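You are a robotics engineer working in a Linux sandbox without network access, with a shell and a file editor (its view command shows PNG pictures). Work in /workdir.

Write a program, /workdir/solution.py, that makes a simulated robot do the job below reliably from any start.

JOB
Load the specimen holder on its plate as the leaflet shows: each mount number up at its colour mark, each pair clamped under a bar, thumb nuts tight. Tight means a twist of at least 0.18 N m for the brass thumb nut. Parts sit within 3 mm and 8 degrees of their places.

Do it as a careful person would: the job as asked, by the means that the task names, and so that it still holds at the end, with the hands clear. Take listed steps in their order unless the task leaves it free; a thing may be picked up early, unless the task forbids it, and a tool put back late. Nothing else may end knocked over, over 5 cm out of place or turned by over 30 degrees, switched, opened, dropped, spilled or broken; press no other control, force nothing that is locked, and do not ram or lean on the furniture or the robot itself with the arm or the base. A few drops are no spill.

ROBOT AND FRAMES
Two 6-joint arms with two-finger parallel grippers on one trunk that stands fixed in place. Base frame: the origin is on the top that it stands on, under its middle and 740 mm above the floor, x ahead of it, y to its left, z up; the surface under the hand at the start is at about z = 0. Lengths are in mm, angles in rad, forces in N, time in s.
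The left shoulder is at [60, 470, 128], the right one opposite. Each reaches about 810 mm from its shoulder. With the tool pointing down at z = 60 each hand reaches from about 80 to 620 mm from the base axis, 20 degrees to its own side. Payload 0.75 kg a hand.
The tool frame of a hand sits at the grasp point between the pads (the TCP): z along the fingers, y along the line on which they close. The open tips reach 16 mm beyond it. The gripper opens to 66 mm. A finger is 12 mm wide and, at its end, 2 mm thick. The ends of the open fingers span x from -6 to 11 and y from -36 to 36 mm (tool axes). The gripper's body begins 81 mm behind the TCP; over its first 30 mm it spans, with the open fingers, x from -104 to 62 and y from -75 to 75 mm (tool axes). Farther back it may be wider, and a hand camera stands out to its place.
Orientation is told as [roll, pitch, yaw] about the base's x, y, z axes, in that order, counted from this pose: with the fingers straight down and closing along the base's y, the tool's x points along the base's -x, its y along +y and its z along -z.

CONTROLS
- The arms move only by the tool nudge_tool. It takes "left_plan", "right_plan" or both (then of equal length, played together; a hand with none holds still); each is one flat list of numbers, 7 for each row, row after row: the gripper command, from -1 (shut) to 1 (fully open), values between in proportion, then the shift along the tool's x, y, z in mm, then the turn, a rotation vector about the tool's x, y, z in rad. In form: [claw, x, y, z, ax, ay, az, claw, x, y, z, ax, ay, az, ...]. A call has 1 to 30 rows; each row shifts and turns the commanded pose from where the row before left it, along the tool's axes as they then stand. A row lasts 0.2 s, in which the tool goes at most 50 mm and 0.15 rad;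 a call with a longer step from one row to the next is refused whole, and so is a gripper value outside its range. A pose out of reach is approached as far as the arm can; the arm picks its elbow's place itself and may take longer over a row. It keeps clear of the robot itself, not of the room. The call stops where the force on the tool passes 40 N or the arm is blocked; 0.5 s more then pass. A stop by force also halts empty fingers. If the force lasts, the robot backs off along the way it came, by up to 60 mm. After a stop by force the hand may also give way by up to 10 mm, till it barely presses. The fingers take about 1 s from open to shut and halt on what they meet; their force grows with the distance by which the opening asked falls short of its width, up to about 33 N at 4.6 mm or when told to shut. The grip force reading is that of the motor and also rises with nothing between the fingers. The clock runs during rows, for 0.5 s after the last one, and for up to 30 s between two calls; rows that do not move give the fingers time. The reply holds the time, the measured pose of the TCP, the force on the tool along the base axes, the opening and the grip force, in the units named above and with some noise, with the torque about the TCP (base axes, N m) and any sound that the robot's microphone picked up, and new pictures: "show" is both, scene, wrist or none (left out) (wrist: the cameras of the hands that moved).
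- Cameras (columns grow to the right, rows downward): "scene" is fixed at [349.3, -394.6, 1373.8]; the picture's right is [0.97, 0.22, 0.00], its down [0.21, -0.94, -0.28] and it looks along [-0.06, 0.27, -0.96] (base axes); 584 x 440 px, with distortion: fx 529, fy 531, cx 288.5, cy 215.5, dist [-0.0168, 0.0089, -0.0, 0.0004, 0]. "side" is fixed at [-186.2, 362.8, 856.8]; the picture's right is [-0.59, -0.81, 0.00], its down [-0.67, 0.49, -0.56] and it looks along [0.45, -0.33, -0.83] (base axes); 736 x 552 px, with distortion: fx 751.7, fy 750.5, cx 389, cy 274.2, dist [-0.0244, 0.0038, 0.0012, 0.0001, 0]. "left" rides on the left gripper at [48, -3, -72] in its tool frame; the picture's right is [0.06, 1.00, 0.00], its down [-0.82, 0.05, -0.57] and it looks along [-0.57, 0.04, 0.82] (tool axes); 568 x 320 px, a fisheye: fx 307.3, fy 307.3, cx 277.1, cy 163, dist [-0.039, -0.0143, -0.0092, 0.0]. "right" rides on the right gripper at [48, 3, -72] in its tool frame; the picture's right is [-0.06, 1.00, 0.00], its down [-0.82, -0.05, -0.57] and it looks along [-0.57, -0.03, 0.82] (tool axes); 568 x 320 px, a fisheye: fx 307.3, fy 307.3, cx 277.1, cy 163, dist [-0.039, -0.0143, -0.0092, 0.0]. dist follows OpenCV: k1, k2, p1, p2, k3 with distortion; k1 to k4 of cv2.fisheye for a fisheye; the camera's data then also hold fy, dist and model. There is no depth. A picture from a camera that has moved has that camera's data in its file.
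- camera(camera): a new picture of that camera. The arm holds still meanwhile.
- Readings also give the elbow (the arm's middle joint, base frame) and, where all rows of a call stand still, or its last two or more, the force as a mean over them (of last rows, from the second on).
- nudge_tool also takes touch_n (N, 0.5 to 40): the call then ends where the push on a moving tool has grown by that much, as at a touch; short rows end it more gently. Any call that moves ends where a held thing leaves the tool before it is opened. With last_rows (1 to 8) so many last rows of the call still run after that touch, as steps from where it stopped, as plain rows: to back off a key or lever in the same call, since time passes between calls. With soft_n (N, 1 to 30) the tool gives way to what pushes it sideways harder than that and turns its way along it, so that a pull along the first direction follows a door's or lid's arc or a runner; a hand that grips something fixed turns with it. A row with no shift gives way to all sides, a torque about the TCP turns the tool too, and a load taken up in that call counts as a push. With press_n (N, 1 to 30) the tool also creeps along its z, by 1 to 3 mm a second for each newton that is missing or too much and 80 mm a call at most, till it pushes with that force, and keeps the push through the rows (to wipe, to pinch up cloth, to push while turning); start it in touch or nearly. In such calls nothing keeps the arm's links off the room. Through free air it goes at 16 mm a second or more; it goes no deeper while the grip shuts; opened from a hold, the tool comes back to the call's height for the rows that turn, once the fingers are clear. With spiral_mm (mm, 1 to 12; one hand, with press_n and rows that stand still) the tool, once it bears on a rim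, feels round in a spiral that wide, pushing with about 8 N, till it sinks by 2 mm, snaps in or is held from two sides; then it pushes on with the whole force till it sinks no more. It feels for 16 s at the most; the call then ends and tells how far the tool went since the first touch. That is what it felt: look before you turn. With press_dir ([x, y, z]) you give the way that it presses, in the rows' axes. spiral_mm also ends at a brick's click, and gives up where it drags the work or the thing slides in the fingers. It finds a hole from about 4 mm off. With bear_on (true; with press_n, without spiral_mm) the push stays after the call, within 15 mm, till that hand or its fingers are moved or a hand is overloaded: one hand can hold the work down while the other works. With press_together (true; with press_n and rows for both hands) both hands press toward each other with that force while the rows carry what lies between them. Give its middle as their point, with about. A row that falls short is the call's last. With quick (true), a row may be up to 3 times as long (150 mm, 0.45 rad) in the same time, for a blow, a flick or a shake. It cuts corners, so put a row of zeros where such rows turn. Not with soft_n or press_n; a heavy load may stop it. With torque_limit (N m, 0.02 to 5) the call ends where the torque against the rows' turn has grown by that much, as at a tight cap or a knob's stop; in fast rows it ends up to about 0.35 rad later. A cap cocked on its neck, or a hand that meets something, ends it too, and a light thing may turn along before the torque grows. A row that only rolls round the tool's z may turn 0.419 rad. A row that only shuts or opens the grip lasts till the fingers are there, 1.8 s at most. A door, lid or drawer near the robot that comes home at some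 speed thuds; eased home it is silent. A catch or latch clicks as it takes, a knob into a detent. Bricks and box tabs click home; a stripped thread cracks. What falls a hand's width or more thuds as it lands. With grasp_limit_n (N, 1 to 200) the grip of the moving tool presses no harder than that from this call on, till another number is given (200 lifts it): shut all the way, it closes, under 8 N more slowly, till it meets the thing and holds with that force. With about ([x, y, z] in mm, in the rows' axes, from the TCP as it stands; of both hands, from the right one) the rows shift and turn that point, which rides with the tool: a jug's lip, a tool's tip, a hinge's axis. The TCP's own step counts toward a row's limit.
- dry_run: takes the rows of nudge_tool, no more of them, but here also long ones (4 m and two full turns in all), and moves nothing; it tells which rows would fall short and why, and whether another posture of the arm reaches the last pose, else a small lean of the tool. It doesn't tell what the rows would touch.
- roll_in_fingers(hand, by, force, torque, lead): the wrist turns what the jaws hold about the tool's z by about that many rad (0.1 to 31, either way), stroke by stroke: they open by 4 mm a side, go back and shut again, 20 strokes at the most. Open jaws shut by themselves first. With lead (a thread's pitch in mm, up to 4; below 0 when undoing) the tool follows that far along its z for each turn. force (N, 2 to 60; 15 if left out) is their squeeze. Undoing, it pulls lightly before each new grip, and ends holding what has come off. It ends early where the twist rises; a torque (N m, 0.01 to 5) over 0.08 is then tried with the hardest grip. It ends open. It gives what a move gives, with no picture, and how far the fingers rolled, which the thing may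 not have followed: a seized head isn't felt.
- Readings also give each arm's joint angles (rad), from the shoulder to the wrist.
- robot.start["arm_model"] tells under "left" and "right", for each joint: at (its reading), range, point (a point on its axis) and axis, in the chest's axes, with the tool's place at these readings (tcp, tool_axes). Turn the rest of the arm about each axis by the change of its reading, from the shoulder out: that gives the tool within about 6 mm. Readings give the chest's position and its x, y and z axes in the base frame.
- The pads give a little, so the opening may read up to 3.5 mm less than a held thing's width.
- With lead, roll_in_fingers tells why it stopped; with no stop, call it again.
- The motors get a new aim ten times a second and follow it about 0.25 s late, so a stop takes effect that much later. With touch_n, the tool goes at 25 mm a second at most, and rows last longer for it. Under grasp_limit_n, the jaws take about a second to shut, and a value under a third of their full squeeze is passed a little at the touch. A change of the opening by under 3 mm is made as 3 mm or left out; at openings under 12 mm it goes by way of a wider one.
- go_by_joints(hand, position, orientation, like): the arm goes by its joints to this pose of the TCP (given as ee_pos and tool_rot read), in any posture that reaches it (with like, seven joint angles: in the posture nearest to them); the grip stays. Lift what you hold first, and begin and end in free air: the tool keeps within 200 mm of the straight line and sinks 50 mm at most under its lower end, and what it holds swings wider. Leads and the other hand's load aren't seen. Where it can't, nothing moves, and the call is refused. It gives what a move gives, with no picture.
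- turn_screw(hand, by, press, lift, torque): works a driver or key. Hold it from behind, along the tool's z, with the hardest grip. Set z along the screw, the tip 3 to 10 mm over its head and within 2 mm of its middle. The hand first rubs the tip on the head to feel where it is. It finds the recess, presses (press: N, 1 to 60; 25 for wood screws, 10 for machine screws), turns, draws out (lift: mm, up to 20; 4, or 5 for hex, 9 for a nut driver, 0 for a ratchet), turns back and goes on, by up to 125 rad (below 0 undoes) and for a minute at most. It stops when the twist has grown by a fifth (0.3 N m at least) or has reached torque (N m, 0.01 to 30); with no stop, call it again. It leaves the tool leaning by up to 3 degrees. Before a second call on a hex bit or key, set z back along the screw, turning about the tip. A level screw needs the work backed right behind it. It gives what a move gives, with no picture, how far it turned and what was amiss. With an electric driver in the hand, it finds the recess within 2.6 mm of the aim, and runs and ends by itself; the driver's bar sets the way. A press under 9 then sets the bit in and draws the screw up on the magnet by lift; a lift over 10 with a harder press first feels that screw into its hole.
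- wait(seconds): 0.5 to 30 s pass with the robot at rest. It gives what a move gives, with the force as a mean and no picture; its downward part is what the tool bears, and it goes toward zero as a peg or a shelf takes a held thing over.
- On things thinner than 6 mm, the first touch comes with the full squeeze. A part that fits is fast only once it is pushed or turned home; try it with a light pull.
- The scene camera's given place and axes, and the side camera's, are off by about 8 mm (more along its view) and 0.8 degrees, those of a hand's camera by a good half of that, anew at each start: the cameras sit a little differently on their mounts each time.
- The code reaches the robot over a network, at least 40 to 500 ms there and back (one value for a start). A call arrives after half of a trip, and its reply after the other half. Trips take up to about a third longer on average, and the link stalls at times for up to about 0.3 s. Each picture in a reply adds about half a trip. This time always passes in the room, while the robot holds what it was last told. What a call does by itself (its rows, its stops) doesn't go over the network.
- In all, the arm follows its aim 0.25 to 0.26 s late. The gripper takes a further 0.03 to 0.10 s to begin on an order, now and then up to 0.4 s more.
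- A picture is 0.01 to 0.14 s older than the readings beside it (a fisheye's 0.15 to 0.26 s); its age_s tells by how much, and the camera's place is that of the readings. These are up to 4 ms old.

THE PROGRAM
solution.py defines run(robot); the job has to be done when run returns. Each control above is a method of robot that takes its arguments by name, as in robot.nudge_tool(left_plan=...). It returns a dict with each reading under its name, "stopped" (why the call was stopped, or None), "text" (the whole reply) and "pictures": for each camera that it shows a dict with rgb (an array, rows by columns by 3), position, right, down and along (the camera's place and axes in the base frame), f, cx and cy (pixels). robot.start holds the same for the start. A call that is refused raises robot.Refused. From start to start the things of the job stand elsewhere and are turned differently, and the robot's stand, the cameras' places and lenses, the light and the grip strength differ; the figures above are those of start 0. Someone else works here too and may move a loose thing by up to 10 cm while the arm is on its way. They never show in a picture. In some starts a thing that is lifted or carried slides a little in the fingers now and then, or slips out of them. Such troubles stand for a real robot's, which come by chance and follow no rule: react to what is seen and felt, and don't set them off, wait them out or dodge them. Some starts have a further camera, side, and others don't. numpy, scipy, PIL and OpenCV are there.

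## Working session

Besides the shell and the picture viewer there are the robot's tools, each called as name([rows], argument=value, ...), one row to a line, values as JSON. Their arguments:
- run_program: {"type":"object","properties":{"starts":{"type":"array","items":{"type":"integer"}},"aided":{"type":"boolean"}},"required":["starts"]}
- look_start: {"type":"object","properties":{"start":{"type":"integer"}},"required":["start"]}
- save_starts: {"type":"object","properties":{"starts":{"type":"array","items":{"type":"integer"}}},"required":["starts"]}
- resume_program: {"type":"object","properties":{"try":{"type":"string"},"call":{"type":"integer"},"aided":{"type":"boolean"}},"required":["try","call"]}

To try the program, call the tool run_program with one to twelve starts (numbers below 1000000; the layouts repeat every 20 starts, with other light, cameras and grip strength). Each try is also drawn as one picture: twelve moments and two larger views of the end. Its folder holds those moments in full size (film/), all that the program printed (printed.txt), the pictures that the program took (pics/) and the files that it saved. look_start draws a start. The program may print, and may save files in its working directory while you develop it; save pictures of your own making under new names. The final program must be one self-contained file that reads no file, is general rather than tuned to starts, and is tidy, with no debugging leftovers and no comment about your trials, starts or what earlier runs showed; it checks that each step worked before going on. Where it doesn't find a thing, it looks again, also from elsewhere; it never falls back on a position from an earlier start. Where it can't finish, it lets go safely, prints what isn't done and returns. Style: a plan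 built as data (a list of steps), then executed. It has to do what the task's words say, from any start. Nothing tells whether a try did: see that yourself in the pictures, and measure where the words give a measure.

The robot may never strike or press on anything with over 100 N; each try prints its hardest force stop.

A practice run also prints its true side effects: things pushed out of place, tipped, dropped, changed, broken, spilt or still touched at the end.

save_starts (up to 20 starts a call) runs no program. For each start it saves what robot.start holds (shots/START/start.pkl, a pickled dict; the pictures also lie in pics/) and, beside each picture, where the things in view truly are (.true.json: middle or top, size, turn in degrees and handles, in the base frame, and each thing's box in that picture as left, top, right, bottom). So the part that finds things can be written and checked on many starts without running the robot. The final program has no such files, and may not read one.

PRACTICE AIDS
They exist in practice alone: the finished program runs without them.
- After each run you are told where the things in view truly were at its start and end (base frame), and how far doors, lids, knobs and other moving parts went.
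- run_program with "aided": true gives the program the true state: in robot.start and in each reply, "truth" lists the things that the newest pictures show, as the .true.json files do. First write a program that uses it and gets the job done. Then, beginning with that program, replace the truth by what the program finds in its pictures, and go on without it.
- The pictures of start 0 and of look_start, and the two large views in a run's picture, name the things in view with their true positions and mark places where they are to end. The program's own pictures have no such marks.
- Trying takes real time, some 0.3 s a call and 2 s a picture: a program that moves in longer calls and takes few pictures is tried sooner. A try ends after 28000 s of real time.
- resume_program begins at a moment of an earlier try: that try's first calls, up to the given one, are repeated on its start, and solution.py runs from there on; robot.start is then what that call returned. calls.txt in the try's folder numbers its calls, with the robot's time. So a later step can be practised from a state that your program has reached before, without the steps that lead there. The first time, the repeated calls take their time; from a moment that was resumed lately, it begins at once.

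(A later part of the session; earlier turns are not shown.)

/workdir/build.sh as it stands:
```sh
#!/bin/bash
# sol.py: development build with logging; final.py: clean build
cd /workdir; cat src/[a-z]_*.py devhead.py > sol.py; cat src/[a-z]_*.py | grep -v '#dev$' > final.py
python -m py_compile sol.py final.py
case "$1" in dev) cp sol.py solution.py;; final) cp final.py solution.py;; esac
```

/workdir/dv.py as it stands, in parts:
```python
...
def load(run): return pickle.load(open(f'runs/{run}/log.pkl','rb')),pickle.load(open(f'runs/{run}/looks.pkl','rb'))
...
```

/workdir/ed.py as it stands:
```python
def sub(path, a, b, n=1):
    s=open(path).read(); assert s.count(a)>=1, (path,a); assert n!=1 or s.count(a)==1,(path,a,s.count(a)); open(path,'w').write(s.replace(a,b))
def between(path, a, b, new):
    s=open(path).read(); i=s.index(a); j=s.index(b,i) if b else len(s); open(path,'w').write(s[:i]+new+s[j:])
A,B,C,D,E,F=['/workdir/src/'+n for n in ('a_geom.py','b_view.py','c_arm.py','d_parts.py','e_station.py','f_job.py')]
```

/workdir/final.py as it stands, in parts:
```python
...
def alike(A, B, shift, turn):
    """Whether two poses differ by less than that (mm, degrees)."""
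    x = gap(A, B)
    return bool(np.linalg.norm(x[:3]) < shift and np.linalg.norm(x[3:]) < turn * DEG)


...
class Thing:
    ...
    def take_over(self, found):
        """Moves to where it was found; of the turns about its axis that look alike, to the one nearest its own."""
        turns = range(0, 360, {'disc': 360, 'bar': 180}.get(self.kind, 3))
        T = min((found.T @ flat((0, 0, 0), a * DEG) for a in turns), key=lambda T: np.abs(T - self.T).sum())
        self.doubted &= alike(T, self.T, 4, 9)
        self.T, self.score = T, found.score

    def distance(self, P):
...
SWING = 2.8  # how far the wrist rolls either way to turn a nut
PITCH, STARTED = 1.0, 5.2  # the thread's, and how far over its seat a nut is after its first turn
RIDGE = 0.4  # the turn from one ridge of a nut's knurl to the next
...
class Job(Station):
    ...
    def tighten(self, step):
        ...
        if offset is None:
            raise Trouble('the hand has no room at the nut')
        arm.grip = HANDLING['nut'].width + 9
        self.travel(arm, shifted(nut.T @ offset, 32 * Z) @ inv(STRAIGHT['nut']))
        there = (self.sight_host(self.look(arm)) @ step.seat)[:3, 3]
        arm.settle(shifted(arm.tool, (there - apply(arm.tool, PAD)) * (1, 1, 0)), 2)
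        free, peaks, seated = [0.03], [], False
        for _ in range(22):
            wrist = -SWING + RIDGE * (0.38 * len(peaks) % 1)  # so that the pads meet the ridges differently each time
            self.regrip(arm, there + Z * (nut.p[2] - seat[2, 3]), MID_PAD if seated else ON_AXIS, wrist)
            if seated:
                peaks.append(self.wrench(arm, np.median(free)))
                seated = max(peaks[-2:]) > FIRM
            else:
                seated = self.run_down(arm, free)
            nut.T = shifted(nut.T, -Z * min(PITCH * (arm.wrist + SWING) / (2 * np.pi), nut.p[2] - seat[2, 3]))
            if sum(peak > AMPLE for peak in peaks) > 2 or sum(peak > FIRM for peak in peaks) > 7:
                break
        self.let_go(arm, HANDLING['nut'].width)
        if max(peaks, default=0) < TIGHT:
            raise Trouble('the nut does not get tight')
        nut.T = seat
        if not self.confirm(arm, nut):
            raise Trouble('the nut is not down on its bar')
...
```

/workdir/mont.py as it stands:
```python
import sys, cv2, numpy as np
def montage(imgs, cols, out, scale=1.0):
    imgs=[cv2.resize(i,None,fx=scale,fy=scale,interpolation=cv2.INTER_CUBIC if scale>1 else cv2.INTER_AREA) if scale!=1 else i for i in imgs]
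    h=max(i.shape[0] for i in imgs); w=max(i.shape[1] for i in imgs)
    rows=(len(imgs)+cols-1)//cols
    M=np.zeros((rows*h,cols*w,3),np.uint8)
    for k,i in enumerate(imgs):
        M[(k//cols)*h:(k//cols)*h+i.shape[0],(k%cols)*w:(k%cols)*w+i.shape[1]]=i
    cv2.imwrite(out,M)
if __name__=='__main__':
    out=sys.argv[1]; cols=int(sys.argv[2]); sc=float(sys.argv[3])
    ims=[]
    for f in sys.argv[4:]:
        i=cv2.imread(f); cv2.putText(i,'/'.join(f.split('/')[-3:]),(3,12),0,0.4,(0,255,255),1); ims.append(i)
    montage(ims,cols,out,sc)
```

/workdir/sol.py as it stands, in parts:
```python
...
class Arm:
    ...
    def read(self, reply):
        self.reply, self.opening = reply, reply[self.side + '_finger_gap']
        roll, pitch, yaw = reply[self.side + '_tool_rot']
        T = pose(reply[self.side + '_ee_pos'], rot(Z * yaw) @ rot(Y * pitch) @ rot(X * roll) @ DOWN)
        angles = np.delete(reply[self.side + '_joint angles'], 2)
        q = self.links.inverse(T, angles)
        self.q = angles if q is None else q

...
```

```bash
cd /workdir && python - <<'E'
from ed import *
sub(A,'''        self.doubted &= alike(T, self.T, 4, 9)
        self.T, self.score = T, found.score
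''','''        stayed = alike(T, self.T, 4, 9)
        self.doubted &= stayed
        self.T, self.score = T, max(found.score, stayed * (self.score - 0.1))  # one poor view does not undo a good one
''')
E
./build.sh dev; awk 'length>120' final.py; echo "042_start2013 246" > resume.txt
```

```text
(no output)
```

run_program(starts=[2013,4017,3007,5210], aided=true)

```text
start 2013: the program ran to its end; ended at 1224 s after 941 calls; force stops 0; side effects: none; picture: runs/044_start2013/film.png
truly, at the start (base frame, mm): six-place holder disc middle [320.0, 210.0, 41.0], turned -90.0 degrees; red bolt section mount middle [302.0, -119.0, 23.0], turned 81.0 degrees; red bolt section mount middle [378.0, -258.0, 23.0], turned -139.0 degrees; mount clamp bar middle [265.0, 350.0, 25.0], turned -90.0 degrees; green bolt section mount middle [360.0, -185.0, 23.0], turned -90.0 degrees; green bolt section mount middle [270.0, -245.0, 23.0], turned -90.0 degrees; mount clamp bar middle [320.0, 350.0, 25.0], turned -90.0 degrees; black bolt section mount middle [360.0, -125.0, 23.0], turned -90.0 degrees; black bolt section mount middle [270.0, -185.0, 23.0], turned -90.0 degrees; mount clamp bar middle [375.0, 350.0, 25.0], turned -90.0 degrees; brass thumb nut middle [224.0, -300.0, 20.0], turned -180.0 degrees; brass thumb nut middle [345.0, -366.0, 20.0], turned -22.0 degrees; brass thumb nut middle [421.0, -320.0, 20.0], turned 139.0 degrees; orange cloth middle [279.0, -482.0, 22.0], its own corners [[346.0, -455.0, 17.0], [326.0, -567.0, 22.0], [333.0, -511.0, 52.0], [242.0, -396.0, 1.0]], 22% lying open
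truly, at the end (base frame, mm): six-place holder disc middle [319.0, 15.0, 45.0], turned -91.0 degrees; red bolt section mount middle [280.0, -7.0, 38.0], turned 98.0 degrees; red bolt section mount middle [281.0, 38.0, 38.0], turned -65.0 degrees; mount clamp bar middle [280.0, 15.0, 54.0], turned -91.0 degrees; green bolt section mount middle [358.0, -8.0, 38.0], turned -119.0 degrees; green bolt section mount middle [318.0, -30.0, 38.0], turned -77.0 degrees; mount clamp bar middle [338.0, -19.0, 54.0], turned 29.0 degrees; black bolt section mount middle [358.0, 37.0, 38.0], turned -61.0 degrees; black bolt section mount middle [320.0, 60.0, 38.0], turned -180.0 degrees; mount clamp bar middle [339.0, 48.0, 54.0], turned -31.0 degrees; brass thumb nut middle [338.0, -19.0, 66.0], turned -16.0 degrees; brass thumb nut middle [339.0, 48.0, 66.0], turned 127.0 degrees; brass thumb nut middle [280.0, 15.0, 66.0], turned -27.0 degrees; orange cloth middle [279.0, -482.0, 22.0], its own corners [[346.0, -455.0, 17.0], [326.0, -567.0, 22.0], [333.0, -511.0, 52.0], [242.0, -396.0, 1.0]], 22% lying open; specimen holder work board middle [310.0, 15.0, 10.0], turned -90.0 degrees; loading plate middle [320.0, 14.0, 26.0], turned -90.0 degrees

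start 4017: the program ran to its end; ended at 1442 s after 903 calls; force stops 0; side effects: none; picture: runs/044_start4017/film.png
truly, at the start (base frame, mm): six-place holder disc middle [320.0, 160.0, 41.0], turned -90.0 degrees; red bolt section mount middle [270.0, -175.0, 23.0], turned -90.0 degrees; red bolt section mount middle [433.0, -297.0, 23.0], turned -76.0 degrees; mount clamp bar middle [265.0, 300.0, 25.0], turned -90.0 degrees; green bolt section mount middle [405.0, -236.0, 23.0], turned 118.0 degrees; green bolt section mount middle [246.0, -302.0, 23.0], turned -40.0 degrees; mount clamp bar middle [320.0, 300.0, 25.0], turned -90.0 degrees; black bolt section mount middle [391.0, -160.0, 23.0], turned -156.0 degrees; black bolt section mount middle [270.0, -235.0, 23.0], turned -90.0 degrees; mount clamp bar middle [375.0, 300.0, 25.0], turned -90.0 degrees; brass thumb nut middle [207.0, -356.0, 20.0], turned 26.0 degrees; brass thumb nut middle [315.0, -375.0, 20.0], turned 141.0 degrees; brass thumb nut middle [378.0, -325.0, 20.0], turned -107.0 degrees; orange cloth middle [279.0, -532.0, 22.0], its own corners [[346.0, -505.0, 17.0], [326.0, -617.0, 22.0], [333.0, -561.0, 52.0], [242.0, -446.0, 1.0]], 22% lying open
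truly, at the end (base frame, mm): six-place holder disc middle [319.0, -36.0, 45.0], turned -91.0 degrees; red bolt section mount middle [281.0, -13.0, 38.0], turned -31.0 degrees; red bolt section mount middle [279.0, -58.0, 38.0], turned -107.0 degrees; mount clamp bar middle [280.0, -35.0, 54.0], turned -90.0 degrees; green bolt section mount middle [357.0, -59.0, 38.0], turned 55.0 degrees; green bolt section mount middle [318.0, -81.0, 38.0], turned -27.0 degrees; mount clamp bar middle [338.0, -70.0, 54.0], turned -150.0 degrees; black bolt section mount middle [320.0, 9.0, 38.0], turned 144.0 degrees; black bolt section mount middle [358.0, -14.0, 38.0], turned -15.0 degrees; mount clamp bar middle [339.0, -3.0, 54.0], turned -31.0 degrees; brass thumb nut middle [338.0, -70.0, 66.0], turned -171.0 degrees; brass thumb nut middle [339.0, -2.0, 66.0], turned -44.0 degrees; brass thumb nut middle [280.0, -35.0, 66.0], turned 84.0 degrees; orange cloth middle [279.0, -532.0, 22.0], its own corners [[346.0, -505.0, 17.0], [326.0, -617.0, 22.0], [333.0, -561.0, 52.0], [242.0, -446.0, 1.0]], 22% lying open; loading plate middle [319.0, -36.0, 26.0], turned -90.0 degrees; specimen holder work board middle [310.0, -36.0, 10.0], turned -90.0 degrees

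start 3007: the program ran to its end; ended at 1271 s after 937 calls; force stops 0; side effects: none; picture: runs/044_start3007/film.png
truly, at the start (base frame, mm): six-place holder disc middle [320.0, 160.0, 41.0], turned -90.0 degrees; red bolt section mount middle [291.0, -167.0, 23.0], turned -126.0 degrees; red bolt section mount middle [360.0, -295.0, 23.0], turned -90.0 degrees; mount clamp bar middle [265.0, 300.0, 25.0], turned -90.0 degrees; green bolt section mount middle [386.0, -244.0, 23.0], turned -117.0 degrees; green bolt section mount middle [300.0, -323.0, 23.0], turned 140.0 degrees; mount clamp bar middle [320.0, 300.0, 25.0], turned -90.0 degrees; black bolt section mount middle [346.0, -157.0, 23.0], turned -122.0 degrees; black bolt section mount middle [270.0, -235.0, 23.0], turned -90.0 degrees; mount clamp bar middle [375.0, 300.0, 25.0], turned -90.0 degrees; brass thumb nut middle [215.0, -360.0, 20.0], turned 92.0 degrees; brass thumb nut middle [331.0, -398.0, 20.0], turned 155.0 degrees; brass thumb nut middle [388.0, -387.0, 20.0], turned -78.0 degrees; loading plate middle [320.0, -35.0, 26.0], turned -90.0 degrees; specimen holder work board middle [310.0, -35.0, 10.0], turned -90.0 degrees; specimen holder leaflet middle [545.0, -35.0, 133.0], turned -90.0 degrees
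truly, at the end (base frame, mm): six-place holder disc middle [319.0, -36.0, 45.0], turned -91.0 degrees; red bolt section mount middle [280.0, -13.0, 38.0], turned -83.0 degrees; red bolt section mount middle [279.0, -58.0, 38.0], turned -45.0 degrees; mount clamp bar middle [280.0, -36.0, 54.0], turned -90.0 degrees; green bolt section mount middle [358.0, -59.0, 38.0], turned -161.0 degrees; green bolt section mount middle [318.0, -81.0, 38.0], turned 170.0 degrees; mount clamp bar middle [338.0, -70.0, 54.0], turned -151.0 degrees; black bolt section mount middle [358.0, -14.0, 38.0], turned -50.0 degrees; black bolt section mount middle [320.0, 9.0, 38.0], turned -15.0 degrees; mount clamp bar middle [339.0, -3.0, 54.0], turned -33.0 degrees; brass thumb nut middle [338.0, -70.0, 66.0], turned -105.0 degrees; brass thumb nut middle [339.0, -2.0, 66.0], turned -20.0 degrees; brass thumb nut middle [280.0, -35.0, 66.0], turned 115.0 degrees; orange cloth middle [279.0, -532.0, 22.0], its own corners [[346.0, -505.0, 17.0], [326.0, -617.0, 22.0], [333.0, -561.0, 52.0], [242.0, -446.0, 1.0]], 22% lying open; loading plate middle [319.0, -36.0, 26.0], turned -90.0 degrees; specimen holder work board middle [310.0, -36.0, 10.0], turned -90.0 degrees

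start 5210: the program ran to its end; ended at 1178 s after 716 calls; force stops 0; side effects: none; picture: runs/044_start5210/film.png
truly, at the start (base frame, mm): six-place holder disc middle [320.0, 160.0, 41.0], turned -90.0 degrees; red bolt section mount middle [270.0, -175.0, 23.0], turned -90.0 degrees; red bolt section mount middle [390.0, -304.0, 23.0], turned -50.0 degrees; mount clamp bar middle [265.0, 300.0, 25.0], turned -90.0 degrees; green bolt section mount middle [396.0, -226.0, 23.0], turned -162.0 degrees; green bolt section mount middle [270.0, -295.0, 23.0], turned -90.0 degrees; mount clamp bar middle [320.0, 300.0, 25.0], turned -90.0 degrees; black bolt section mount middle [360.0, -175.0, 23.0], turned -90.0 degrees; black bolt section mount middle [270.0, -235.0, 23.0], turned -90.0 degrees; mount clamp bar middle [375.0, 300.0, 25.0], turned -90.0 degrees; brass thumb nut middle [260.0, -365.0, 20.0], turned -90.0 degrees; brass thumb nut middle [292.0, -408.0, 20.0], turned -10.0 degrees; brass thumb nut middle [406.0, -426.0, 20.0], turned 3.0 degrees; loading plate middle [320.0, -35.0, 26.0], turned -90.0 degrees; specimen holder work board middle [310.0, -35.0, 10.0], turned -90.0 degrees; specimen holder leaflet middle [545.0, -35.0, 133.0], turned -90.0 degrees
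truly, at the end (base frame, mm): six-place holder disc middle [319.0, -36.0, 45.0], turned -91.0 degrees; red bolt section mount middle [281.0, -58.0, 38.0], turned -77.0 degrees; red bolt section mount middle [281.0, -13.0, 38.0], turned 24.0 degrees; mount clamp bar middle [281.0, -35.0, 54.0], turned -91.0 degrees; green bolt section mount middle [358.0, -58.0, 38.0], turned -163.0 degrees; green bolt section mount middle [319.0, -80.0, 38.0], turned -75.0 degrees; mount clamp bar middle [338.0, -69.0, 54.0], turned -151.0 degrees; black bolt section mount middle [320.0, 10.0, 38.0], turned -138.0 degrees; black bolt section mount middle [359.0, -14.0, 38.0], turned -22.0 degrees; mount clamp bar middle [339.0, -3.0, 54.0], turned -30.0 degrees; brass thumb nut middle [280.0, -35.0, 66.0], turned 90.0 degrees; brass thumb nut middle [339.0, -70.0, 66.0], turned 165.0 degrees; brass thumb nut middle [339.0, -2.0, 66.0], turned 142.0 degrees; orange cloth middle [279.0, -532.0, 22.0], its own corners [[346.0, -505.0, 17.0], [326.0, -617.0, 22.0], [333.0, -561.0, 52.0], [242.0, -446.0, 1.0]], 22% lying open; loading plate middle [320.0, -36.0, 26.0], turned -90.0 degrees; specimen holder work board middle [310.0, -35.0, 10.0], turned -90.0 degrees
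```

```bash
cd /workdir && python tq.py 044; for d in runs/044*; do echo $d; python - $d <<'E'
import sys,re
out=[]
for l in open(sys.argv[1]+'/out.txt'):
    if 'STEP nut tight' in l: out.append([])
    if 'TROUBLE' in l: print(l[:150])
    if 'wrench' in l:
        a,b=re.findall(r'\[([^\]]*)\]',l)[1:3]; v=list(map(float,a.split())); out[-1].append('%.2f(%d)'%(max(v),len(v)))
    if out and out[-1] and l.split(']')[1].startswith('       ') and 'true' in l: out[-1][-1]+=l.split(',')[-2].replace('.0','')
for o in out: print('  ',' | '.join(o))
E
done
```

```text
runs/044_start2013
   0.21(7) -22 | 0.19(7) -23 | 0.19(6) -24 | 0.21(8) -25 | 0.18(4) -25 | 0.22(9) -26 | 0.23(6) -27 | 0.19(6) -28
   0.23(9) -11 | 0.18(9) -13 | 0.17(6) -13 | 0.20(9) -14 | 0.16(9) -15 | 0.19(4) -16 | 0.17(5) -16 | 0.16(7) -17
   0.20(9) 133 | 0.20(9) 132 | 0.19(6) 131 | 0.24(8) 130 | 0.20(5) 130 | 0.21(4) 129 | 0.21(9) 128 | 0.18(5) 127
runs/044_start3007
   0.22(8) 122 | 0.21(6) 121 | 0.17(7) 120 | 0.25(5) 119 | 0.22(7) 118 | 0.12(5) 117 | 0.17(8) 116 | 0.15(4) 116 | 0.17(7) 115
   0.20(6) -100 | 0.20(7) -101 | 0.15(6) -102 | 0.20(6) -103 | 0.16(8) -103 | 0.19(5) -104 | 0.16(7) -105 | 0.16(4) -105
   0.20(9) -14 | 0.18(9) -15 | 0.17(6) -16 | 0.19(9) -17 | 0.17(7) -18 | 0.18(7) -18 | 0.22(7) -19 | 0.14(6) -20
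runs/044_start4017
   0.21(6) 93 | 0.17(6) 91 | 0.24(8) 89 | 0.19(9) 88 | 0.19(7) 86 | 0.15(5) 86 | 0.18(7) 85 | 0.20(6) 84
   0.23(9) -166 | 0.26(5) -168 | 0.22(8) -169 | 0.24(7) -170 | 0.27(5) -171
   0.24(8) -35 | 0.20(7) -36 | 0.20(6) -37 | 0.20(8) -39 | 0.26(6) -40 | 0.21(6) -41 | 0.18(7) -42 | 0.20(9) -43
runs/044_start5210
   0.28(4) 95 | 0.32(5) 92 | 0.26(3) 90
   0.29(3) 169 | 0.25(4) 167 | 0.33(4) 165
   0.28(2) 148 | 0.38(9) 144 | 0.35(5) 143
```

```bash
cd /workdir && cat > n36.py <<'E'
from u1 import *
import sys
for d in sorted(glob.glob('runs/%s*'%sys.argv[1])):
    log=pickle.load(open(d+'/log.pkl','rb')); L=open(d+'/out.txt').read().split('\n')
    y0={1:65,16:65,13:15}.get(int(d.split('start')[-1].split('_')[0])%20,-35)
    steps=[(int(l[1:].split()[0]),l.split('STEP')[1]) for l in L if 'STEP' in l]
    ends=[n for n,_ in steps[1:]]+[10**6]; out=[]
    for (a,name),b in zip(steps,ends):
        P=[];F=[]
        R=[r for _,_,r in log[1:] if a<r.get('n',0)<=b]
        for r in R[-6:]:
            P+=[t['centre'][:2]+[t['yaw']] for t in r['truth'] if t['name'].startswith('loading plate')]
        D=[t['centre'][:2]+[t['yaw']] for r in R[-2:] for t in r['truth'] if 'disc' in t['name']]
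        f=lambda P:'%d,%d,%d'%tuple(np.round(np.mean(P,0)-(320,y0,-90))) if P else '?'
        out.append(f(P)+'/'+f(D))
    print(d[5:],' '.join(out))
E
python n36.py 044; python n36.py 042; python n36.py 041
```

```text
044_start2013 0,0,0/0,0,0 0,0,0/0,0,0 0,0,0/0,0,0 0,0,0/0,0,0 0,0,0/0,0,0 0,0,0/0,0,0 0,0,0/0,0,0 0,0,0/0,0,0 0,0,0/0,0,0 0,0,0/0,0,0 0,0,0/0,0,0 0,0,0/0,0,-1 0,0,0/-1,0,-1 -1,-1,0/-1,-1,-1 0,-1,0/-1,-1,-1 0,-1,0/-1,0,-1
044_start3007 0,0,0/0,0,0 0,0,0/0,0,0 0,0,0/0,0,0 0,0,0/0,-1,0 0,0,0/0,-1,0 0,0,0/0,0,0 0,0,0/0,0,0 0,0,0/0,-1,0 0,0,0/0,0,0 0,0,0/0,-1,0 0,0,0/0,0,0 0,-1,0/-1,-1,-1 0,-1,0/-1,-1,-1 -1,-1,0/-1,-1,-1 -1,-1,0/-1,-1,0 -1,-1,0/-1,-1,-1
044_start4017 0,0,0/0,-1,0 0,0,0/0,-1,0 0,0,0/0,-1,0 0,0,0/0,-1,0 0,0,0/0,-1,0 0,0,0/0,0,0 0,0,0/0,0,0 0,0,0/0,0,0 0,0,0/0,0,0 0,0,0/0,0,0 0,0,0/0,0,0 0,0,0/0,0,-1 0,0,0/0,0,0 -1,-1,0/-1,0,-1 0,-1,0/-1,-1,-1 -1,-1,0/-1,-1,-1
044_start5210 0,0,0/0,-1,0 0,0,0/1,0,0 0,0,0/1,0,0 0,0,0/1,0,0 0,0,0/1,0,0 0,0,0/1,0,0 0,0,0/1,0,0 0,0,0/1,0,0 0,0,0/1,0,0 0,0,0/1,0,0 0,0,0/1,0,0 0,0,0/0,0,-1 0,0,0/0,0,0 0,-1,0/-1,-1,-1 0,-1,0/0,-1,-1 0,-1,0/-1,-1,-1
042_start2013 0,0,0/0,-1,0 0,0,0/0,0,0 0,0,0/0,0,0 0,0,0/0,0,0 0,0,0/0,0,0 0,0,0/1,0,0 0,0,0/0,0,0 0,0,0/0,0,0 0,0,0/0,0,0 0,0,0/0,0,0 0,0,0/0,1,0 0,0,0/0,0,0 0,0,0/0,0,0 0,0,0/-1,0,-1 0,0,0/-1,0,0 -1,0,0/-1,0,-1
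042_start4016 0,0,0/0,0,0 0,0,0/0,0,0 0,0,0/0,0,0 0,0,0/0,0,0 0,0,0/0,0,0 0,0,0/0,0,0 0,0,0/0,0,0 0,0,0/0,0,0 0,0,0/0,0,0 0,0,0/0,0,0 0,0,0/0,0,0 0,0,0/0,0,-1 0,0,0/0,0,-1 0,0,0/0,0,-1 0,0,0/0,0,0 0,0,0/0,0,-1
042_start4017 0,0,0/0,-1,0 0,0,0/0,-1,0 0,0,0/0,-1,0 0,0,0/0,-1,0 0,0,0/0,-1,0 0,0,0/0,-1,0 0,0,0/0,-1,0 0,0,0/0,-1,0 0,0,0/0,-1,0 0,0,0/0,-1,0 0,0,0/0,-1,0 0,0,0/0,0,0 0,0,0/0,0,-1 0,0,0/0,0,-1 0,0,0/0,0,-1 0,0,0/0,0,0 0,0,0/0,0,-1
041_start5101 0,0,0/0,0,0 0,0,0/0,0,0 0,0,0/0,0,0 0,0,0/0,0,0 0,0,0/0,0,0 0,0,0/0,0,0 0,0,0/0,0,0 0,0,0/0,-1,0 0,0,0/0,-1,0 0,0,0/0,-1,0 0,0,0/0,0,0 0,0,0/0,0,-1 0,0,0/-1,0,-1 0,0,0/-1,0,-1 0,0,0/0,0,-1 0,0,0/-1,0,-1
041_start5103 0,0,0/0,-1,0 0,0,0/0,0,0 0,0,0/0,0,0 0,0,0/0,0,0 0,0,0/1,0,0 0,0,0/1,0,0 0,0,0/1,0,0 0,0,0/1,0,0 0,0,0/0,0,0 0,0,0/0,0,0 0,0,0/0,0,0 0,0,0/0,0,-1 0,0,0/0,0,-1 0,0,0/-1,0,-1 0,-1,0/0,0,0 0,-1,0/-1,0,-1
041_start5109 0,0,0/0,-1,0 0,0,0/1,0,0 0,0,0/1,0,0 0,0,0/1,0,0 0,0,0/0,0,0 0,0,0/0,0,0 0,0,0/0,1,0 0,0,0/0,1,0 0,0,0/0,1,0 0,0,0/1,1,0 0,0,0/0,0,0 0,0,0/0,0,-1 0,0,0/0,1,0 0,0,0/0,0,-1 0,0,0/0,1,-1 0,0,0/0,1,-1
041_start5110 0,0,0/0,-1,0 0,0,0/0,0,0 0,0,0/0,0,0 0,0,0/0,-1,0 0,0,0/0,-1,0 0,0,0/0,-1,0 0,0,0/0,-1,0 0,0,0/0,-1,0 0,0,0/0,-1,0 0,0,0/0,0,0 0,0,0/0,0,0 0,0,0/0,0,0 0,-1,0/0,0,-1 0,-1,0/0,0,-1 0,-1,0/0,-1,-1 -1,-1,0/-1,-1,-1 -1,-1,0/-1,-1,-1 -1,-1,0/-1,-1,-1
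041_start5111 0,0,0/0,-1,0 0,0,0/0,0,0 0,0,0/1,0,0 0,0,0/0,0,0 0,0,0/1,0,0 0,0,0/1,0,0 0,0,0/1,0,0 0,0,0/1,0,0 0,0,0/1,0,0 0,0,0/1,0,0 0,0,0/1,0,0 0,0,0/0,0,0 0,0,0/0,0,0 0,0,0/0,0,-1 0,0,0/0,0,0 0,0,0/0,0,-1
041_start5112 0,0,0/0,-1,0 0,0,0/0,-1,0 0,0,0/0,-1,0 0,0,0/0,0,0 0,0,0/0,0,0 0,0,0/0,0,0 0,0,0/0,0,0 0,0,0/0,0,0 0,0,0/1,1,0 0,0,0/1,1,0 0,0,0/0,1,0 0,0,0/0,0,-1 0,0,0/0,0,-1 0,0,0/0,0,-1 0,0,0/0,-1,0 0,0,0/-1,0,-1
041_start5113 0,0,0/0,0,0 0,0,0/0,0,0 0,0,0/0,0,0 0,0,0/0,0,0 0,0,0/0,0,0 0,0,0/0,0,0 0,0,0/0,0,0 0,0,0/0,0,0 0,0,0/0,0,0 0,0,0/0,0,0 0,0,0/0,0,0 0,0,0/0,0,-1 0,-1,0/0,-1,0 0,0,0/0,0,-1 0,0,0/0,0,0 0,0,0/-1,0,-1
041_start5114 0,0,0/0,0,0 0,0,0/0,0,0 0,0,0/0,0,0 0,0,0/0,0,0 0,0,0/0,0,0 0,0,0/0,0,0 0,0,0/0,1,0 0,0,0/0,0,0 0,0,0/0,0,0 0,0,0/0,0,0 0,0,0/0,1,0 0,0,0/0,0,-1 0,0,0/0,0,0 0,0,0/0,0,-1 0,0,0/0,-1,-1 0,0,0/-1,0,-1
041_start5115 0,-1,0/1,-1,0 0,-1,0/1,-1,0 0,-1,0/1,-1,0 1,0,0/1,1,0 1,0,0/1,1,0 1,0,0/1,1,0 1,0,0/1,1,0 1,0,0/1,0,0 1,0,0/1,0,0 1,0,0/1,0,0 1,1,0/1,1,0 1,1,0/1,1,0 1,1,0/1,1,0 1,1,0/1,1,0 1,0,0/1,0,-1 1,0,0/1,1,0 1,0,0/0,0,-1 1,0,0/0,1,-1 1,0,0/0,1,-1
041_start5116 0,0,0/0,-1,0 0,0,0/0,0,0 0,0,0/0,0,0 0,0,0/0,0,0 0,0,0/0,0,0 0,0,0/0,0,0 0,0,0/0,0,0 0,0,0/0,0,0 0,0,0/0,0,0 0,0,0/0,0,0 0,0,0/0,0,0 0,0,0/-1,0,-1 0,0,0/0,0,0 0,0,0/0,0,-1 0,0,0/0,1,-1 0,0,0/-1,1,-1
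041_start5117 0,0,0/0,-1,0 0,0,0/0,0,0 0,0,0/0,0,0 0,0,0/1,0,0 0,0,0/1,0,0 0,0,0/0,0,0 0,0,0/0,0,0 0,0,0/0,0,0 0,0,0/0,0,0 0,0,0/0,1,0 0,0,0/0,0,-1 0,0,0/0,0,-1 0,0,0/-1,0,0 0,0,0/-1,0,-1 0,0,0/-1,0,0 0,0,0/-1,0,-1
041_start5118 0,0,0/0,0,0 0,0,0/0,1,0 0,0,0/0,0,0 0,0,0/0,0,0 0,0,0/0,0,0 0,0,0/0,0,0 0,0,0/0,0,0 0,0,0/0,0,0 0,0,0/0,0,0 0,0,0/0,0,0 0,0,0/0,0,0 0,0,0/0,0,-1 0,0,0/0,0,-1 0,0,0/-1,0,-1 0,0,0/0,0,0 0,0,0/0,-1,0 0,0,0/0,0,-1
```

```bash
cd /workdir && python - <<'E'
from ed import *
sub(F,'''            wrist = -SWING + RIDGE * (0.38 * len(peaks) % 1)  # so that the pads meet the ridges differently each time
''','''            # Hard strokes meet the ridges differently each time, and from opposite sides lest the board creeps.
            wrist = -SWING + seated * (RIDGE * (0.38 * len(peaks) % 1) + np.pi * (len(peaks) % 2))
''')
sub(F,"min(PITCH * (arm.wrist + SWING) / (2 * np.pi)","min(PITCH * (arm.wrist - wrist) / (2 * np.pi)")
E
./build.sh dev; awk 'length>120' final.py; sed -n '/def regrip/,/the whole job/p' final.py
cat > n37.py <<'E'
import sys,re,glob
for d in sorted(glob.glob('runs/%s*'%sys.argv[1])):
    out=[]; print(d)
    for l in open(d+'/out.txt'):
        if 'STEP nut tight' in l: out.append([])
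        if 'TROUBLE' in l: print(l[:150])
        if 'wrench' in l:
            a,b=re.findall(r'\[([^\]]*)\]',l)[1:3]; v=list(map(float,a.split())); out[-1].append('%.2f(%d)'%(max(v),len(v)))
        if out and out[-1] and l.split(']')[1].startswith('       ') and 'true' in l: out[-1][-1]+=l.split(',')[-2].replace('.0','')
    for o in out: print('  ',' | '.join(o))
E
```

```text
    def regrip(self, arm, nut, spot, wrist):
        """Opens the fingers round a nut, winds the wrist back so far and takes the nut again at a spot of the pads."""
        how = HANDLING['nut']
        arm.set_grip(how.width + 9)
        around = lambda spot: hand_pose(nut + Z * how.grip, yaw_of(arm.tool) + np.pi) @ pose(-spot)
        if np.linalg.norm(gap(around(ON_AXIS), arm.tool)[:2]) > 3:
            arm.move(around(ON_AXIS), pace=8)
        arm.roll(wrist)
        T = around(spot)
        arm.move(T, pace=8)
        arm.settle(T, 1.3)
        arm.set_grip(0)
        if not -4 < arm.opening - how.width < 2:
            raise Trouble('the fingers did not close on the nut')

    def run_down(self, arm, free):
        """Turns the gripped nut as far as the wrist goes, and tells if it came to a stop before that.

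        The twists of the nut running free are gathered in free, as the wrist's own friction.
        """
        twist = 0.0
        for _ in range(60):
            arm.roll(min(arm.wrist + (0.1 if twist > SEATED else 0.41), SWING))
            twist = arm.twist - np.median(free)
            free += [arm.twist] * bool(twist < SEATED)
            if twist > FIRM or arm.wrist > SWING - 0.1:
                return twist > FIRM
        raise Trouble('the wrist does not turn')

    def wrench(self, arm, friction):
        """Twists the gripped nut till the pads have slid over a whole ridge of it or wander; tells the most twist."""
        twists, start = [], arm.tool
        while len(twists) < 9 and np.linalg.norm(gap(arm.tool, start)[:2]) < 2.5:
            arm.roll(arm.wrist + (0.08 if twists else 0.16))
            twists.append(arm.twist - friction)
            if max(twists) > max(AMPLE, twists[-1]):
                break
        return max(twists)

    def tighten(self, step):
        """Turns a nut down stroke by stroke, then takes it anew and twists it till it has proved tight."""
        seat = self.host().T @ step.seat
        nut = min(self.placed, key=lambda part: np.linalg.norm(part.p - seat[:3, 3]))
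        ways = [(*self.placing(arm, nut, STRAIGHT['nut'], seat, 15, wrist=-SWING), arm) for arm in self.arms.values()]
        _, offset, arm = min(ways, key=lambda way: way[0] + 20 * (way[2].side not in self.busy))
        if offset is None:
            raise Trouble('the hand has no room at the nut')
        arm.grip = HANDLING['nut'].width + 9
        self.travel(arm, shifted(nut.T @ offset, 32 * Z) @ inv(STRAIGHT['nut']))
        there = (self.sight_host(self.look(arm)) @ step.seat)[:3, 3]
        arm.settle(shifted(arm.tool, (there - apply(arm.tool, PAD)) * (1, 1, 0)), 2)
        free, peaks, seated = [0.03], [], False
        for _ in range(22):
            # Hard strokes meet the ridges differently each time, and from opposite sides lest the board creeps.
            wrist = -SWING + seated * (RIDGE * (0.38 * len(peaks) % 1) + np.pi * (len(peaks) % 2))
            self.regrip(arm, there + Z * (nut.p[2] - seat[2, 3]), MID_PAD if seated else ON_AXIS, wrist)
            if seated:
                peaks.append(self.wrench(arm, np.median(free)))
                seated = max(peaks[-2:]) > FIRM
            else:
                seated = self.run_down(arm, free)
            nut.T = shifted(nut.T, -Z * min(PITCH * (arm.wrist - wrist) / (2 * np.pi), nut.p[2] - seat[2, 3]))
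            if sum(peak > AMPLE for peak in peaks) > 2 or sum(peak > FIRM for peak in peaks) > 7:
                break
        self.let_go(arm, HANDLING['nut'].width)
        if max(peaks, default=0) < TIGHT:
            raise Trouble('the nut does not get tight')
        nut.T = seat
        if not self.confirm(arm, nut):
            raise Trouble('the nut is not down on its bar')
        return nut

    # -- the whole job
```

run_program(starts=[4017,3007,2013,5215], aided=true)

```text
start 4017: the program ran to its end; ended at 1486 s after 929 calls; force stops 0; side effects: none; picture: runs/045_start4017/film.png
truly, at the start (base frame, mm): six-place holder disc middle [320.0, 160.0, 41.0], turned -90.0 degrees; red bolt section mount middle [270.0, -175.0, 23.0], turned -90.0 degrees; red bolt section mount middle [433.0, -297.0, 23.0], turned -76.0 degrees; mount clamp bar middle [265.0, 300.0, 25.0], turned -90.0 degrees; green bolt section mount middle [405.0, -236.0, 23.0], turned 118.0 degrees; green bolt section mount middle [246.0, -302.0, 23.0], turned -40.0 degrees; mount clamp bar middle [320.0, 300.0, 25.0], turned -90.0 degrees; black bolt section mount middle [391.0, -160.0, 23.0], turned -156.0 degrees; black bolt section mount middle [270.0, -235.0, 23.0], turned -90.0 degrees; mount clamp bar middle [375.0, 300.0, 25.0], turned -90.0 degrees; brass thumb nut middle [207.0, -356.0, 20.0], turned 26.0 degrees; brass thumb nut middle [315.0, -375.0, 20.0], turned 141.0 degrees; brass thumb nut middle [378.0, -325.0, 20.0], turned -107.0 degrees; orange cloth middle [279.0, -532.0, 22.0], its own corners [[346.0, -505.0, 17.0], [326.0, -617.0, 22.0], [333.0, -561.0, 52.0], [242.0, -446.0, 1.0]], 22% lying open
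truly, at the end (base frame, mm): six-place holder disc middle [319.0, -35.0, 45.0], turned -91.0 degrees; red bolt section mount middle [280.0, -12.0, 38.0], turned -46.0 degrees; red bolt section mount middle [280.0, -57.0, 38.0], turned -87.0 degrees; mount clamp bar middle [281.0, -35.0, 54.0], turned -89.0 degrees; green bolt section mount middle [358.0, -59.0, 38.0], turned 53.0 degrees; green bolt section mount middle [318.0, -81.0, 38.0], turned -29.0 degrees; mount clamp bar middle [338.0, -70.0, 54.0], turned -150.0 degrees; black bolt section mount middle [320.0, 9.0, 38.0], turned 140.0 degrees; black bolt section mount middle [359.0, -14.0, 38.0], turned -18.0 degrees; mount clamp bar middle [339.0, -2.0, 54.0], turned -32.0 degrees; brass thumb nut middle [338.0, -70.0, 66.0], turned -176.0 degrees; brass thumb nut middle [339.0, -2.0, 66.0], turned -15.0 degrees; brass thumb nut middle [280.0, -35.0, 66.0], turned 88.0 degrees; orange cloth middle [279.0, -532.0, 22.0], its own corners [[346.0, -505.0, 17.0], [326.0, -617.0, 22.0], [333.0, -561.0, 52.0], [242.0, -446.0, 1.0]], 22% lying open; loading plate middle [320.0, -36.0, 26.0], turned -90.0 degrees; specimen holder work board middle [310.0, -35.0, 10.0], turned -90.0 degrees

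start 3007: the program ran to its end; ended at 1327 s after 978 calls; force stops 0; side effects: none; picture: runs/045_start3007/film.png
truly, at the start (base frame, mm): six-place holder disc middle [320.0, 160.0, 41.0], turned -90.0 degrees; red bolt section mount middle [291.0, -167.0, 23.0], turned -126.0 degrees; red bolt section mount middle [360.0, -295.0, 23.0], turned -90.0 degrees; mount clamp bar middle [265.0, 300.0, 25.0], turned -90.0 degrees; green bolt section mount middle [386.0, -244.0, 23.0], turned -117.0 degrees; green bolt section mount middle [300.0, -323.0, 23.0], turned 140.0 degrees; mount clamp bar middle [320.0, 300.0, 25.0], turned -90.0 degrees; black bolt section mount middle [346.0, -157.0, 23.0], turned -122.0 degrees; black bolt section mount middle [270.0, -235.0, 23.0], turned -90.0 degrees; mount clamp bar middle [375.0, 300.0, 25.0], turned -90.0 degrees; brass thumb nut middle [215.0, -360.0, 20.0], turned 92.0 degrees; brass thumb nut middle [331.0, -398.0, 20.0], turned 155.0 degrees; brass thumb nut middle [388.0, -387.0, 20.0], turned -78.0 degrees; loading plate middle [320.0, -35.0, 26.0], turned -90.0 degrees; specimen holder work board middle [310.0, -35.0, 10.0], turned -90.0 degrees; specimen holder leaflet middle [545.0, -35.0, 133.0], turned -90.0 degrees
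truly, at the end (base frame, mm): six-place holder disc middle [319.0, -35.0, 45.0], turned -91.0 degrees; red bolt section mount middle [280.0, -57.0, 38.0], turned -114.0 degrees; red bolt section mount middle [281.0, -12.0, 38.0], turned -18.0 degrees; mount clamp bar middle [281.0, -35.0, 54.0], turned -90.0 degrees; green bolt section mount middle [358.0, -58.0, 38.0], turned -118.0 degrees; green bolt section mount middle [319.0, -80.0, 38.0], turned 170.0 degrees; mount clamp bar middle [339.0, -69.0, 54.0], turned 29.0 degrees; black bolt section mount middle [359.0, -13.0, 38.0], turned 174.0 degrees; black bolt section mount middle [321.0, 10.0, 38.0], turned -135.0 degrees; mount clamp bar middle [340.0, -2.0, 54.0], turned -32.0 degrees; brass thumb nut middle [338.0, -69.0, 66.0], turned -103.0 degrees; brass thumb nut middle [340.0, -2.0, 66.0], turned -31.0 degrees; brass thumb nut middle [280.0, -34.0, 66.0], turned 113.0 degrees; orange cloth middle [279.0, -532.0, 22.0], its own corners [[346.0, -505.0, 17.0], [326.0, -617.0, 22.0], [333.0, -561.0, 52.0], [242.0, -446.0, 1.0]], 22% lying open; loading plate middle [320.0, -35.0, 26.0], turned -90.0 degrees; specimen holder work board middle [310.0, -35.0, 10.0], turned -90.0 degrees

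start 2013: the program ran to its end; ended at 1224 s after 927 calls; force stops 0; side effects: none; picture: runs/045_start2013/film.png
truly, at the start (base frame, mm): six-place holder disc middle [320.0, 210.0, 41.0], turned -90.0 degrees; red bolt section mount middle [302.0, -119.0, 23.0], turned 81.0 degrees; red bolt section mount middle [378.0, -258.0, 23.0], turned -139.0 degrees; mount clamp bar middle [265.0, 350.0, 25.0], turned -90.0 degrees; green bolt section mount middle [360.0, -185.0, 23.0], turned -90.0 degrees; green bolt section mount middle [270.0, -245.0, 23.0], turned -90.0 degrees; mount clamp bar middle [320.0, 350.0, 25.0], turned -90.0 degrees; black bolt section mount middle [360.0, -125.0, 23.0], turned -90.0 degrees; black bolt section mount middle [270.0, -185.0, 23.0], turned -90.0 degrees; mount clamp bar middle [375.0, 350.0, 25.0], turned -90.0 degrees; brass thumb nut middle [224.0, -300.0, 20.0], turned -180.0 degrees; brass thumb nut middle [345.0, -366.0, 20.0], turned -22.0 degrees; brass thumb nut middle [421.0, -320.0, 20.0], turned 139.0 degrees; orange cloth middle [279.0, -482.0, 22.0], its own corners [[346.0, -455.0, 17.0], [326.0, -567.0, 22.0], [333.0, -511.0, 52.0], [242.0, -396.0, 1.0]], 22% lying open
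truly, at the end (base frame, mm): six-place holder disc middle [319.0, 15.0, 45.0], turned -91.0 degrees; red bolt section mount middle [280.0, -7.0, 38.0], turned 80.0 degrees; red bolt section mount middle [281.0, 38.0, 38.0], turned -109.0 degrees; mount clamp bar middle [281.0, 16.0, 54.0], turned -90.0 degrees; green bolt section mount middle [358.0, -7.0, 38.0], turned -123.0 degrees; green bolt section mount middle [318.0, -30.0, 38.0], turned -75.0 degrees; mount clamp bar middle [338.0, -19.0, 54.0], turned -151.0 degrees; black bolt section mount middle [359.0, 38.0, 38.0], turned -45.0 degrees; black bolt section mount middle [320.0, 61.0, 38.0], turned 166.0 degrees; mount clamp bar middle [339.0, 49.0, 54.0], turned -30.0 degrees; brass thumb nut middle [338.0, -19.0, 66.0], turned -32.0 degrees; brass thumb nut middle [339.0, 49.0, 66.0], turned 128.0 degrees; brass thumb nut middle [280.0, 16.0, 66.0], turned -30.0 degrees; orange cloth middle [279.0, -482.0, 22.0], its own corners [[346.0, -455.0, 17.0], [326.0, -567.0, 22.0], [333.0, -511.0, 52.0], [242.0, -396.0, 1.0]], 22% lying open; specimen holder work board middle [310.0, 15.0, 10.0], turned -90.0 degrees; loading plate middle [320.0, 15.0, 26.0], turned -90.0 degrees

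start 5215: the program ran to its end; ended at 1360 s after 730 calls; force stops 0; side effects: none; picture: runs/045_start5215/film.png
truly, at the start (base frame, mm): six-place holder disc middle [320.0, 160.0, 41.0], turned -90.0 degrees; red bolt section mount middle [274.0, -155.0, 23.0], turned -137.0 degrees; red bolt section mount middle [452.0, -320.0, 17.0], turned -116.0 degrees; mount clamp bar middle [265.0, 300.0, 25.0], turned -90.0 degrees; green bolt section mount middle [360.0, -235.0, 23.0], turned -90.0 degrees; green bolt section mount middle [301.0, -290.0, 23.0], turned -141.0 degrees; mount clamp bar middle [320.0, 300.0, 25.0], turned -90.0 degrees; black bolt section mount middle [364.0, -186.0, 23.0], turned -94.0 degrees; black bolt section mount middle [296.0, -229.0, 23.0], turned 134.0 degrees; mount clamp bar middle [375.0, 300.0, 25.0], turned -90.0 degrees; brass thumb nut middle [271.0, -383.0, 20.0], turned 97.0 degrees; brass thumb nut middle [320.0, -365.0, 20.0], turned -90.0 degrees; brass thumb nut middle [451.0, -434.0, 10.0], turned -88.0 degrees; loading plate middle [320.0, -35.0, 26.0], turned -90.0 degrees; specimen holder work board middle [310.0, -35.0, 10.0], turned -90.0 degrees; specimen holder leaflet middle [545.0, -35.0, 133.0], turned -90.0 degrees
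truly, at the end (base frame, mm): six-place holder disc middle [320.0, -35.0, 45.0], turned -91.0 degrees; red bolt section mount middle [280.0, -56.0, 38.0], turned -108.0 degrees; red bolt section mount middle [281.0, -12.0, 38.0], turned 160.0 degrees; mount clamp bar middle [281.0, -34.0, 54.0], turned -91.0 degrees; green bolt section mount middle [319.0, -80.0, 38.0], turned -74.0 degrees; green bolt section mount middle [359.0, -58.0, 38.0], turned -172.0 degrees; mount clamp bar middle [339.0, -68.0, 54.0], turned -151.0 degrees; black bolt section mount middle [359.0, -13.0, 38.0], turned -22.0 degrees; black bolt section mount middle [320.0, 10.0, 38.0], turned 85.0 degrees; mount clamp bar middle [340.0, -2.0, 54.0], turned -31.0 degrees; brass thumb nut middle [339.0, -69.0, 66.0], turned -91.0 degrees; brass thumb nut middle [281.0, -34.0, 66.0], turned 84.0 degrees; brass thumb nut middle [340.0, -1.0, 66.0], turned 112.0 degrees; orange cloth middle [279.0, -532.0, 22.0], its own corners [[346.0, -505.0, 17.0], [326.0, -617.0, 22.0], [333.0, -561.0, 52.0], [242.0, -446.0, 1.0]], 22% lying open; loading plate middle [320.0, -35.0, 26.0], turned -90.0 degrees; specimen holder work board middle [310.0, -35.0, 10.0], turned -90.0 degrees
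```

```bash
cd /workdir && python n37.py 045; python n36.py 045
```

```text
runs/045_start2013
   0.21(9) -23 | 0.24(9) -25 | 0.21(5) -26 | 0.20(7) -26 | 0.22(7) -27 | 0.19(7) -28 | 0.17(7) -29 | 0.21(8) -30
   0.23(8) -26 | 0.21(9) -28 | 0.22(7) -29 | 0.14(4) -29 | 0.18(6) -30 | 0.23(5) -31 | 0.20(9) -31 | 0.20(7) -32
   0.21(9) 135 | 0.20(9) 133 | 0.25(2) 133 | 0.19(9) 132 | 0.23(6) 131 | 0.21(9) 130 | 0.22(9) 129 | 0.20(9) 128
runs/045_start3007
   0.25(5) 123 | 0.22(8) 120 | 0.13(5) 119 | 0.18(9) 118 | 0.21(6) 117 | 0.18(9) 116 | 0.18(9) 115 | 0.22(9) 114 | 0.21(8) 113
   0.20(9) -96 | 0.18(7) -97 | 0.23(9) -98 | 0.17(9) -100 | 0.18(9) -101 | 0.20(8) -102 | 0.21(8) -102 | 0.22(5) -103
   0.20(8) -25 | 0.21(8) -26 | 0.16(6) -27 | 0.18(6) -27 | 0.25(5) -28 | 0.22(9) -29 | 0.21(9) -30 | 0.21(6) -31
runs/045_start4017
   0.22(6) 95 | 0.18(7) 94 | 0.25(8) 92 | 0.21(9) 91 | 0.19(5) 90 | 0.16(4) 89 | 0.23(6) 89 | 0.22(6) 88
   0.27(8) -168 | 0.22(7) -169 | 0.20(9) -171 | 0.25(9) -172 | 0.23(8) -173 | 0.20(6) -174 | 0.24(6) -175 | 0.19(4) -176
   0.18(7) -5 | 0.20(8) -7 | 0.22(9) -8 | 0.22(9) -11 | 0.26(5) -12 | 0.19(6) -12 | 0.25(8) -14 | 0.20(8) -15
runs/045_start5215
   0.35(2) 87 | 0.26(2) 86 | 0.36(5) 84
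   0.27(2) -85 | 0.30(2) -89 | 0.29(2) -91
   0.34(6) 116 | 0.39(5) 113 | 0.33(3) 112
045_start2013 0,0,0/0,-1,0 0,0,0/0,0,0 0,0,0/0,-1,0 0,0,0/0,0,0 0,0,0/0,0,0 0,0,0/0,0,0 0,0,0/0,0,0 0,0,0/0,0,0 0,0,0/0,0,0 0,0,0/0,0,0 0,0,0/0,0,0 0,0,0/0,0,-1 0,0,0/0,0,-1 0,0,0/0,0,-1 0,0,0/0,0,0 0,0,0/-1,0,-1
045_start3007 0,0,0/0,-1,0 0,0,0/0,-1,0 0,0,0/0,0,0 0,0,0/0,0,0 0,0,0/0,0,0 0,0,0/0,0,0 0,0,0/0,0,0 0,0,0/0,0,0 0,0,0/0,0,0 0,0,0/0,0,0 0,0,0/0,0,0 0,0,0/0,0,-1 0,0,0/0,0,-1 0,0,0/0,0,-1 0,0,0/0,-1,0 0,0,0/-1,0,-1
045_start4017 0,0,0/0,-1,0 0,0,0/0,-1,0 0,0,0/0,-1,0 0,0,0/0,-1,0 0,0,0/0,-1,0 0,0,0/0,0,0 0,0,0/0,0,0 0,0,0/0,-1,0 0,0,0/1,-1,0 0,0,0/1,-1,0 0,0,0/1,0,0 0,0,0/0,0,-1 0,0,0/0,-1,0 0,0,0/-1,0,-1 0,0,0/0,-1,0 0,-1,0/-1,0,-1
045_start5215 0,0,0/1,0,0 0,0,0/0,0,0 0,0,0/0,0,0 0,0,0/0,0,0 0,0,0/0,0,0 0,0,0/0,0,0 0,0,0/0,0,0 0,0,0/0,0,0 0,0,0/1,0,0 0,0,0/1,0,0 0,0,0/0,0,0 0,0,0/0,0,-1 0,0,0/0,0,0 0,-1,0/-1,0,-1 0,0,0/-1,0,0 0,0,0/0,0,-1
```

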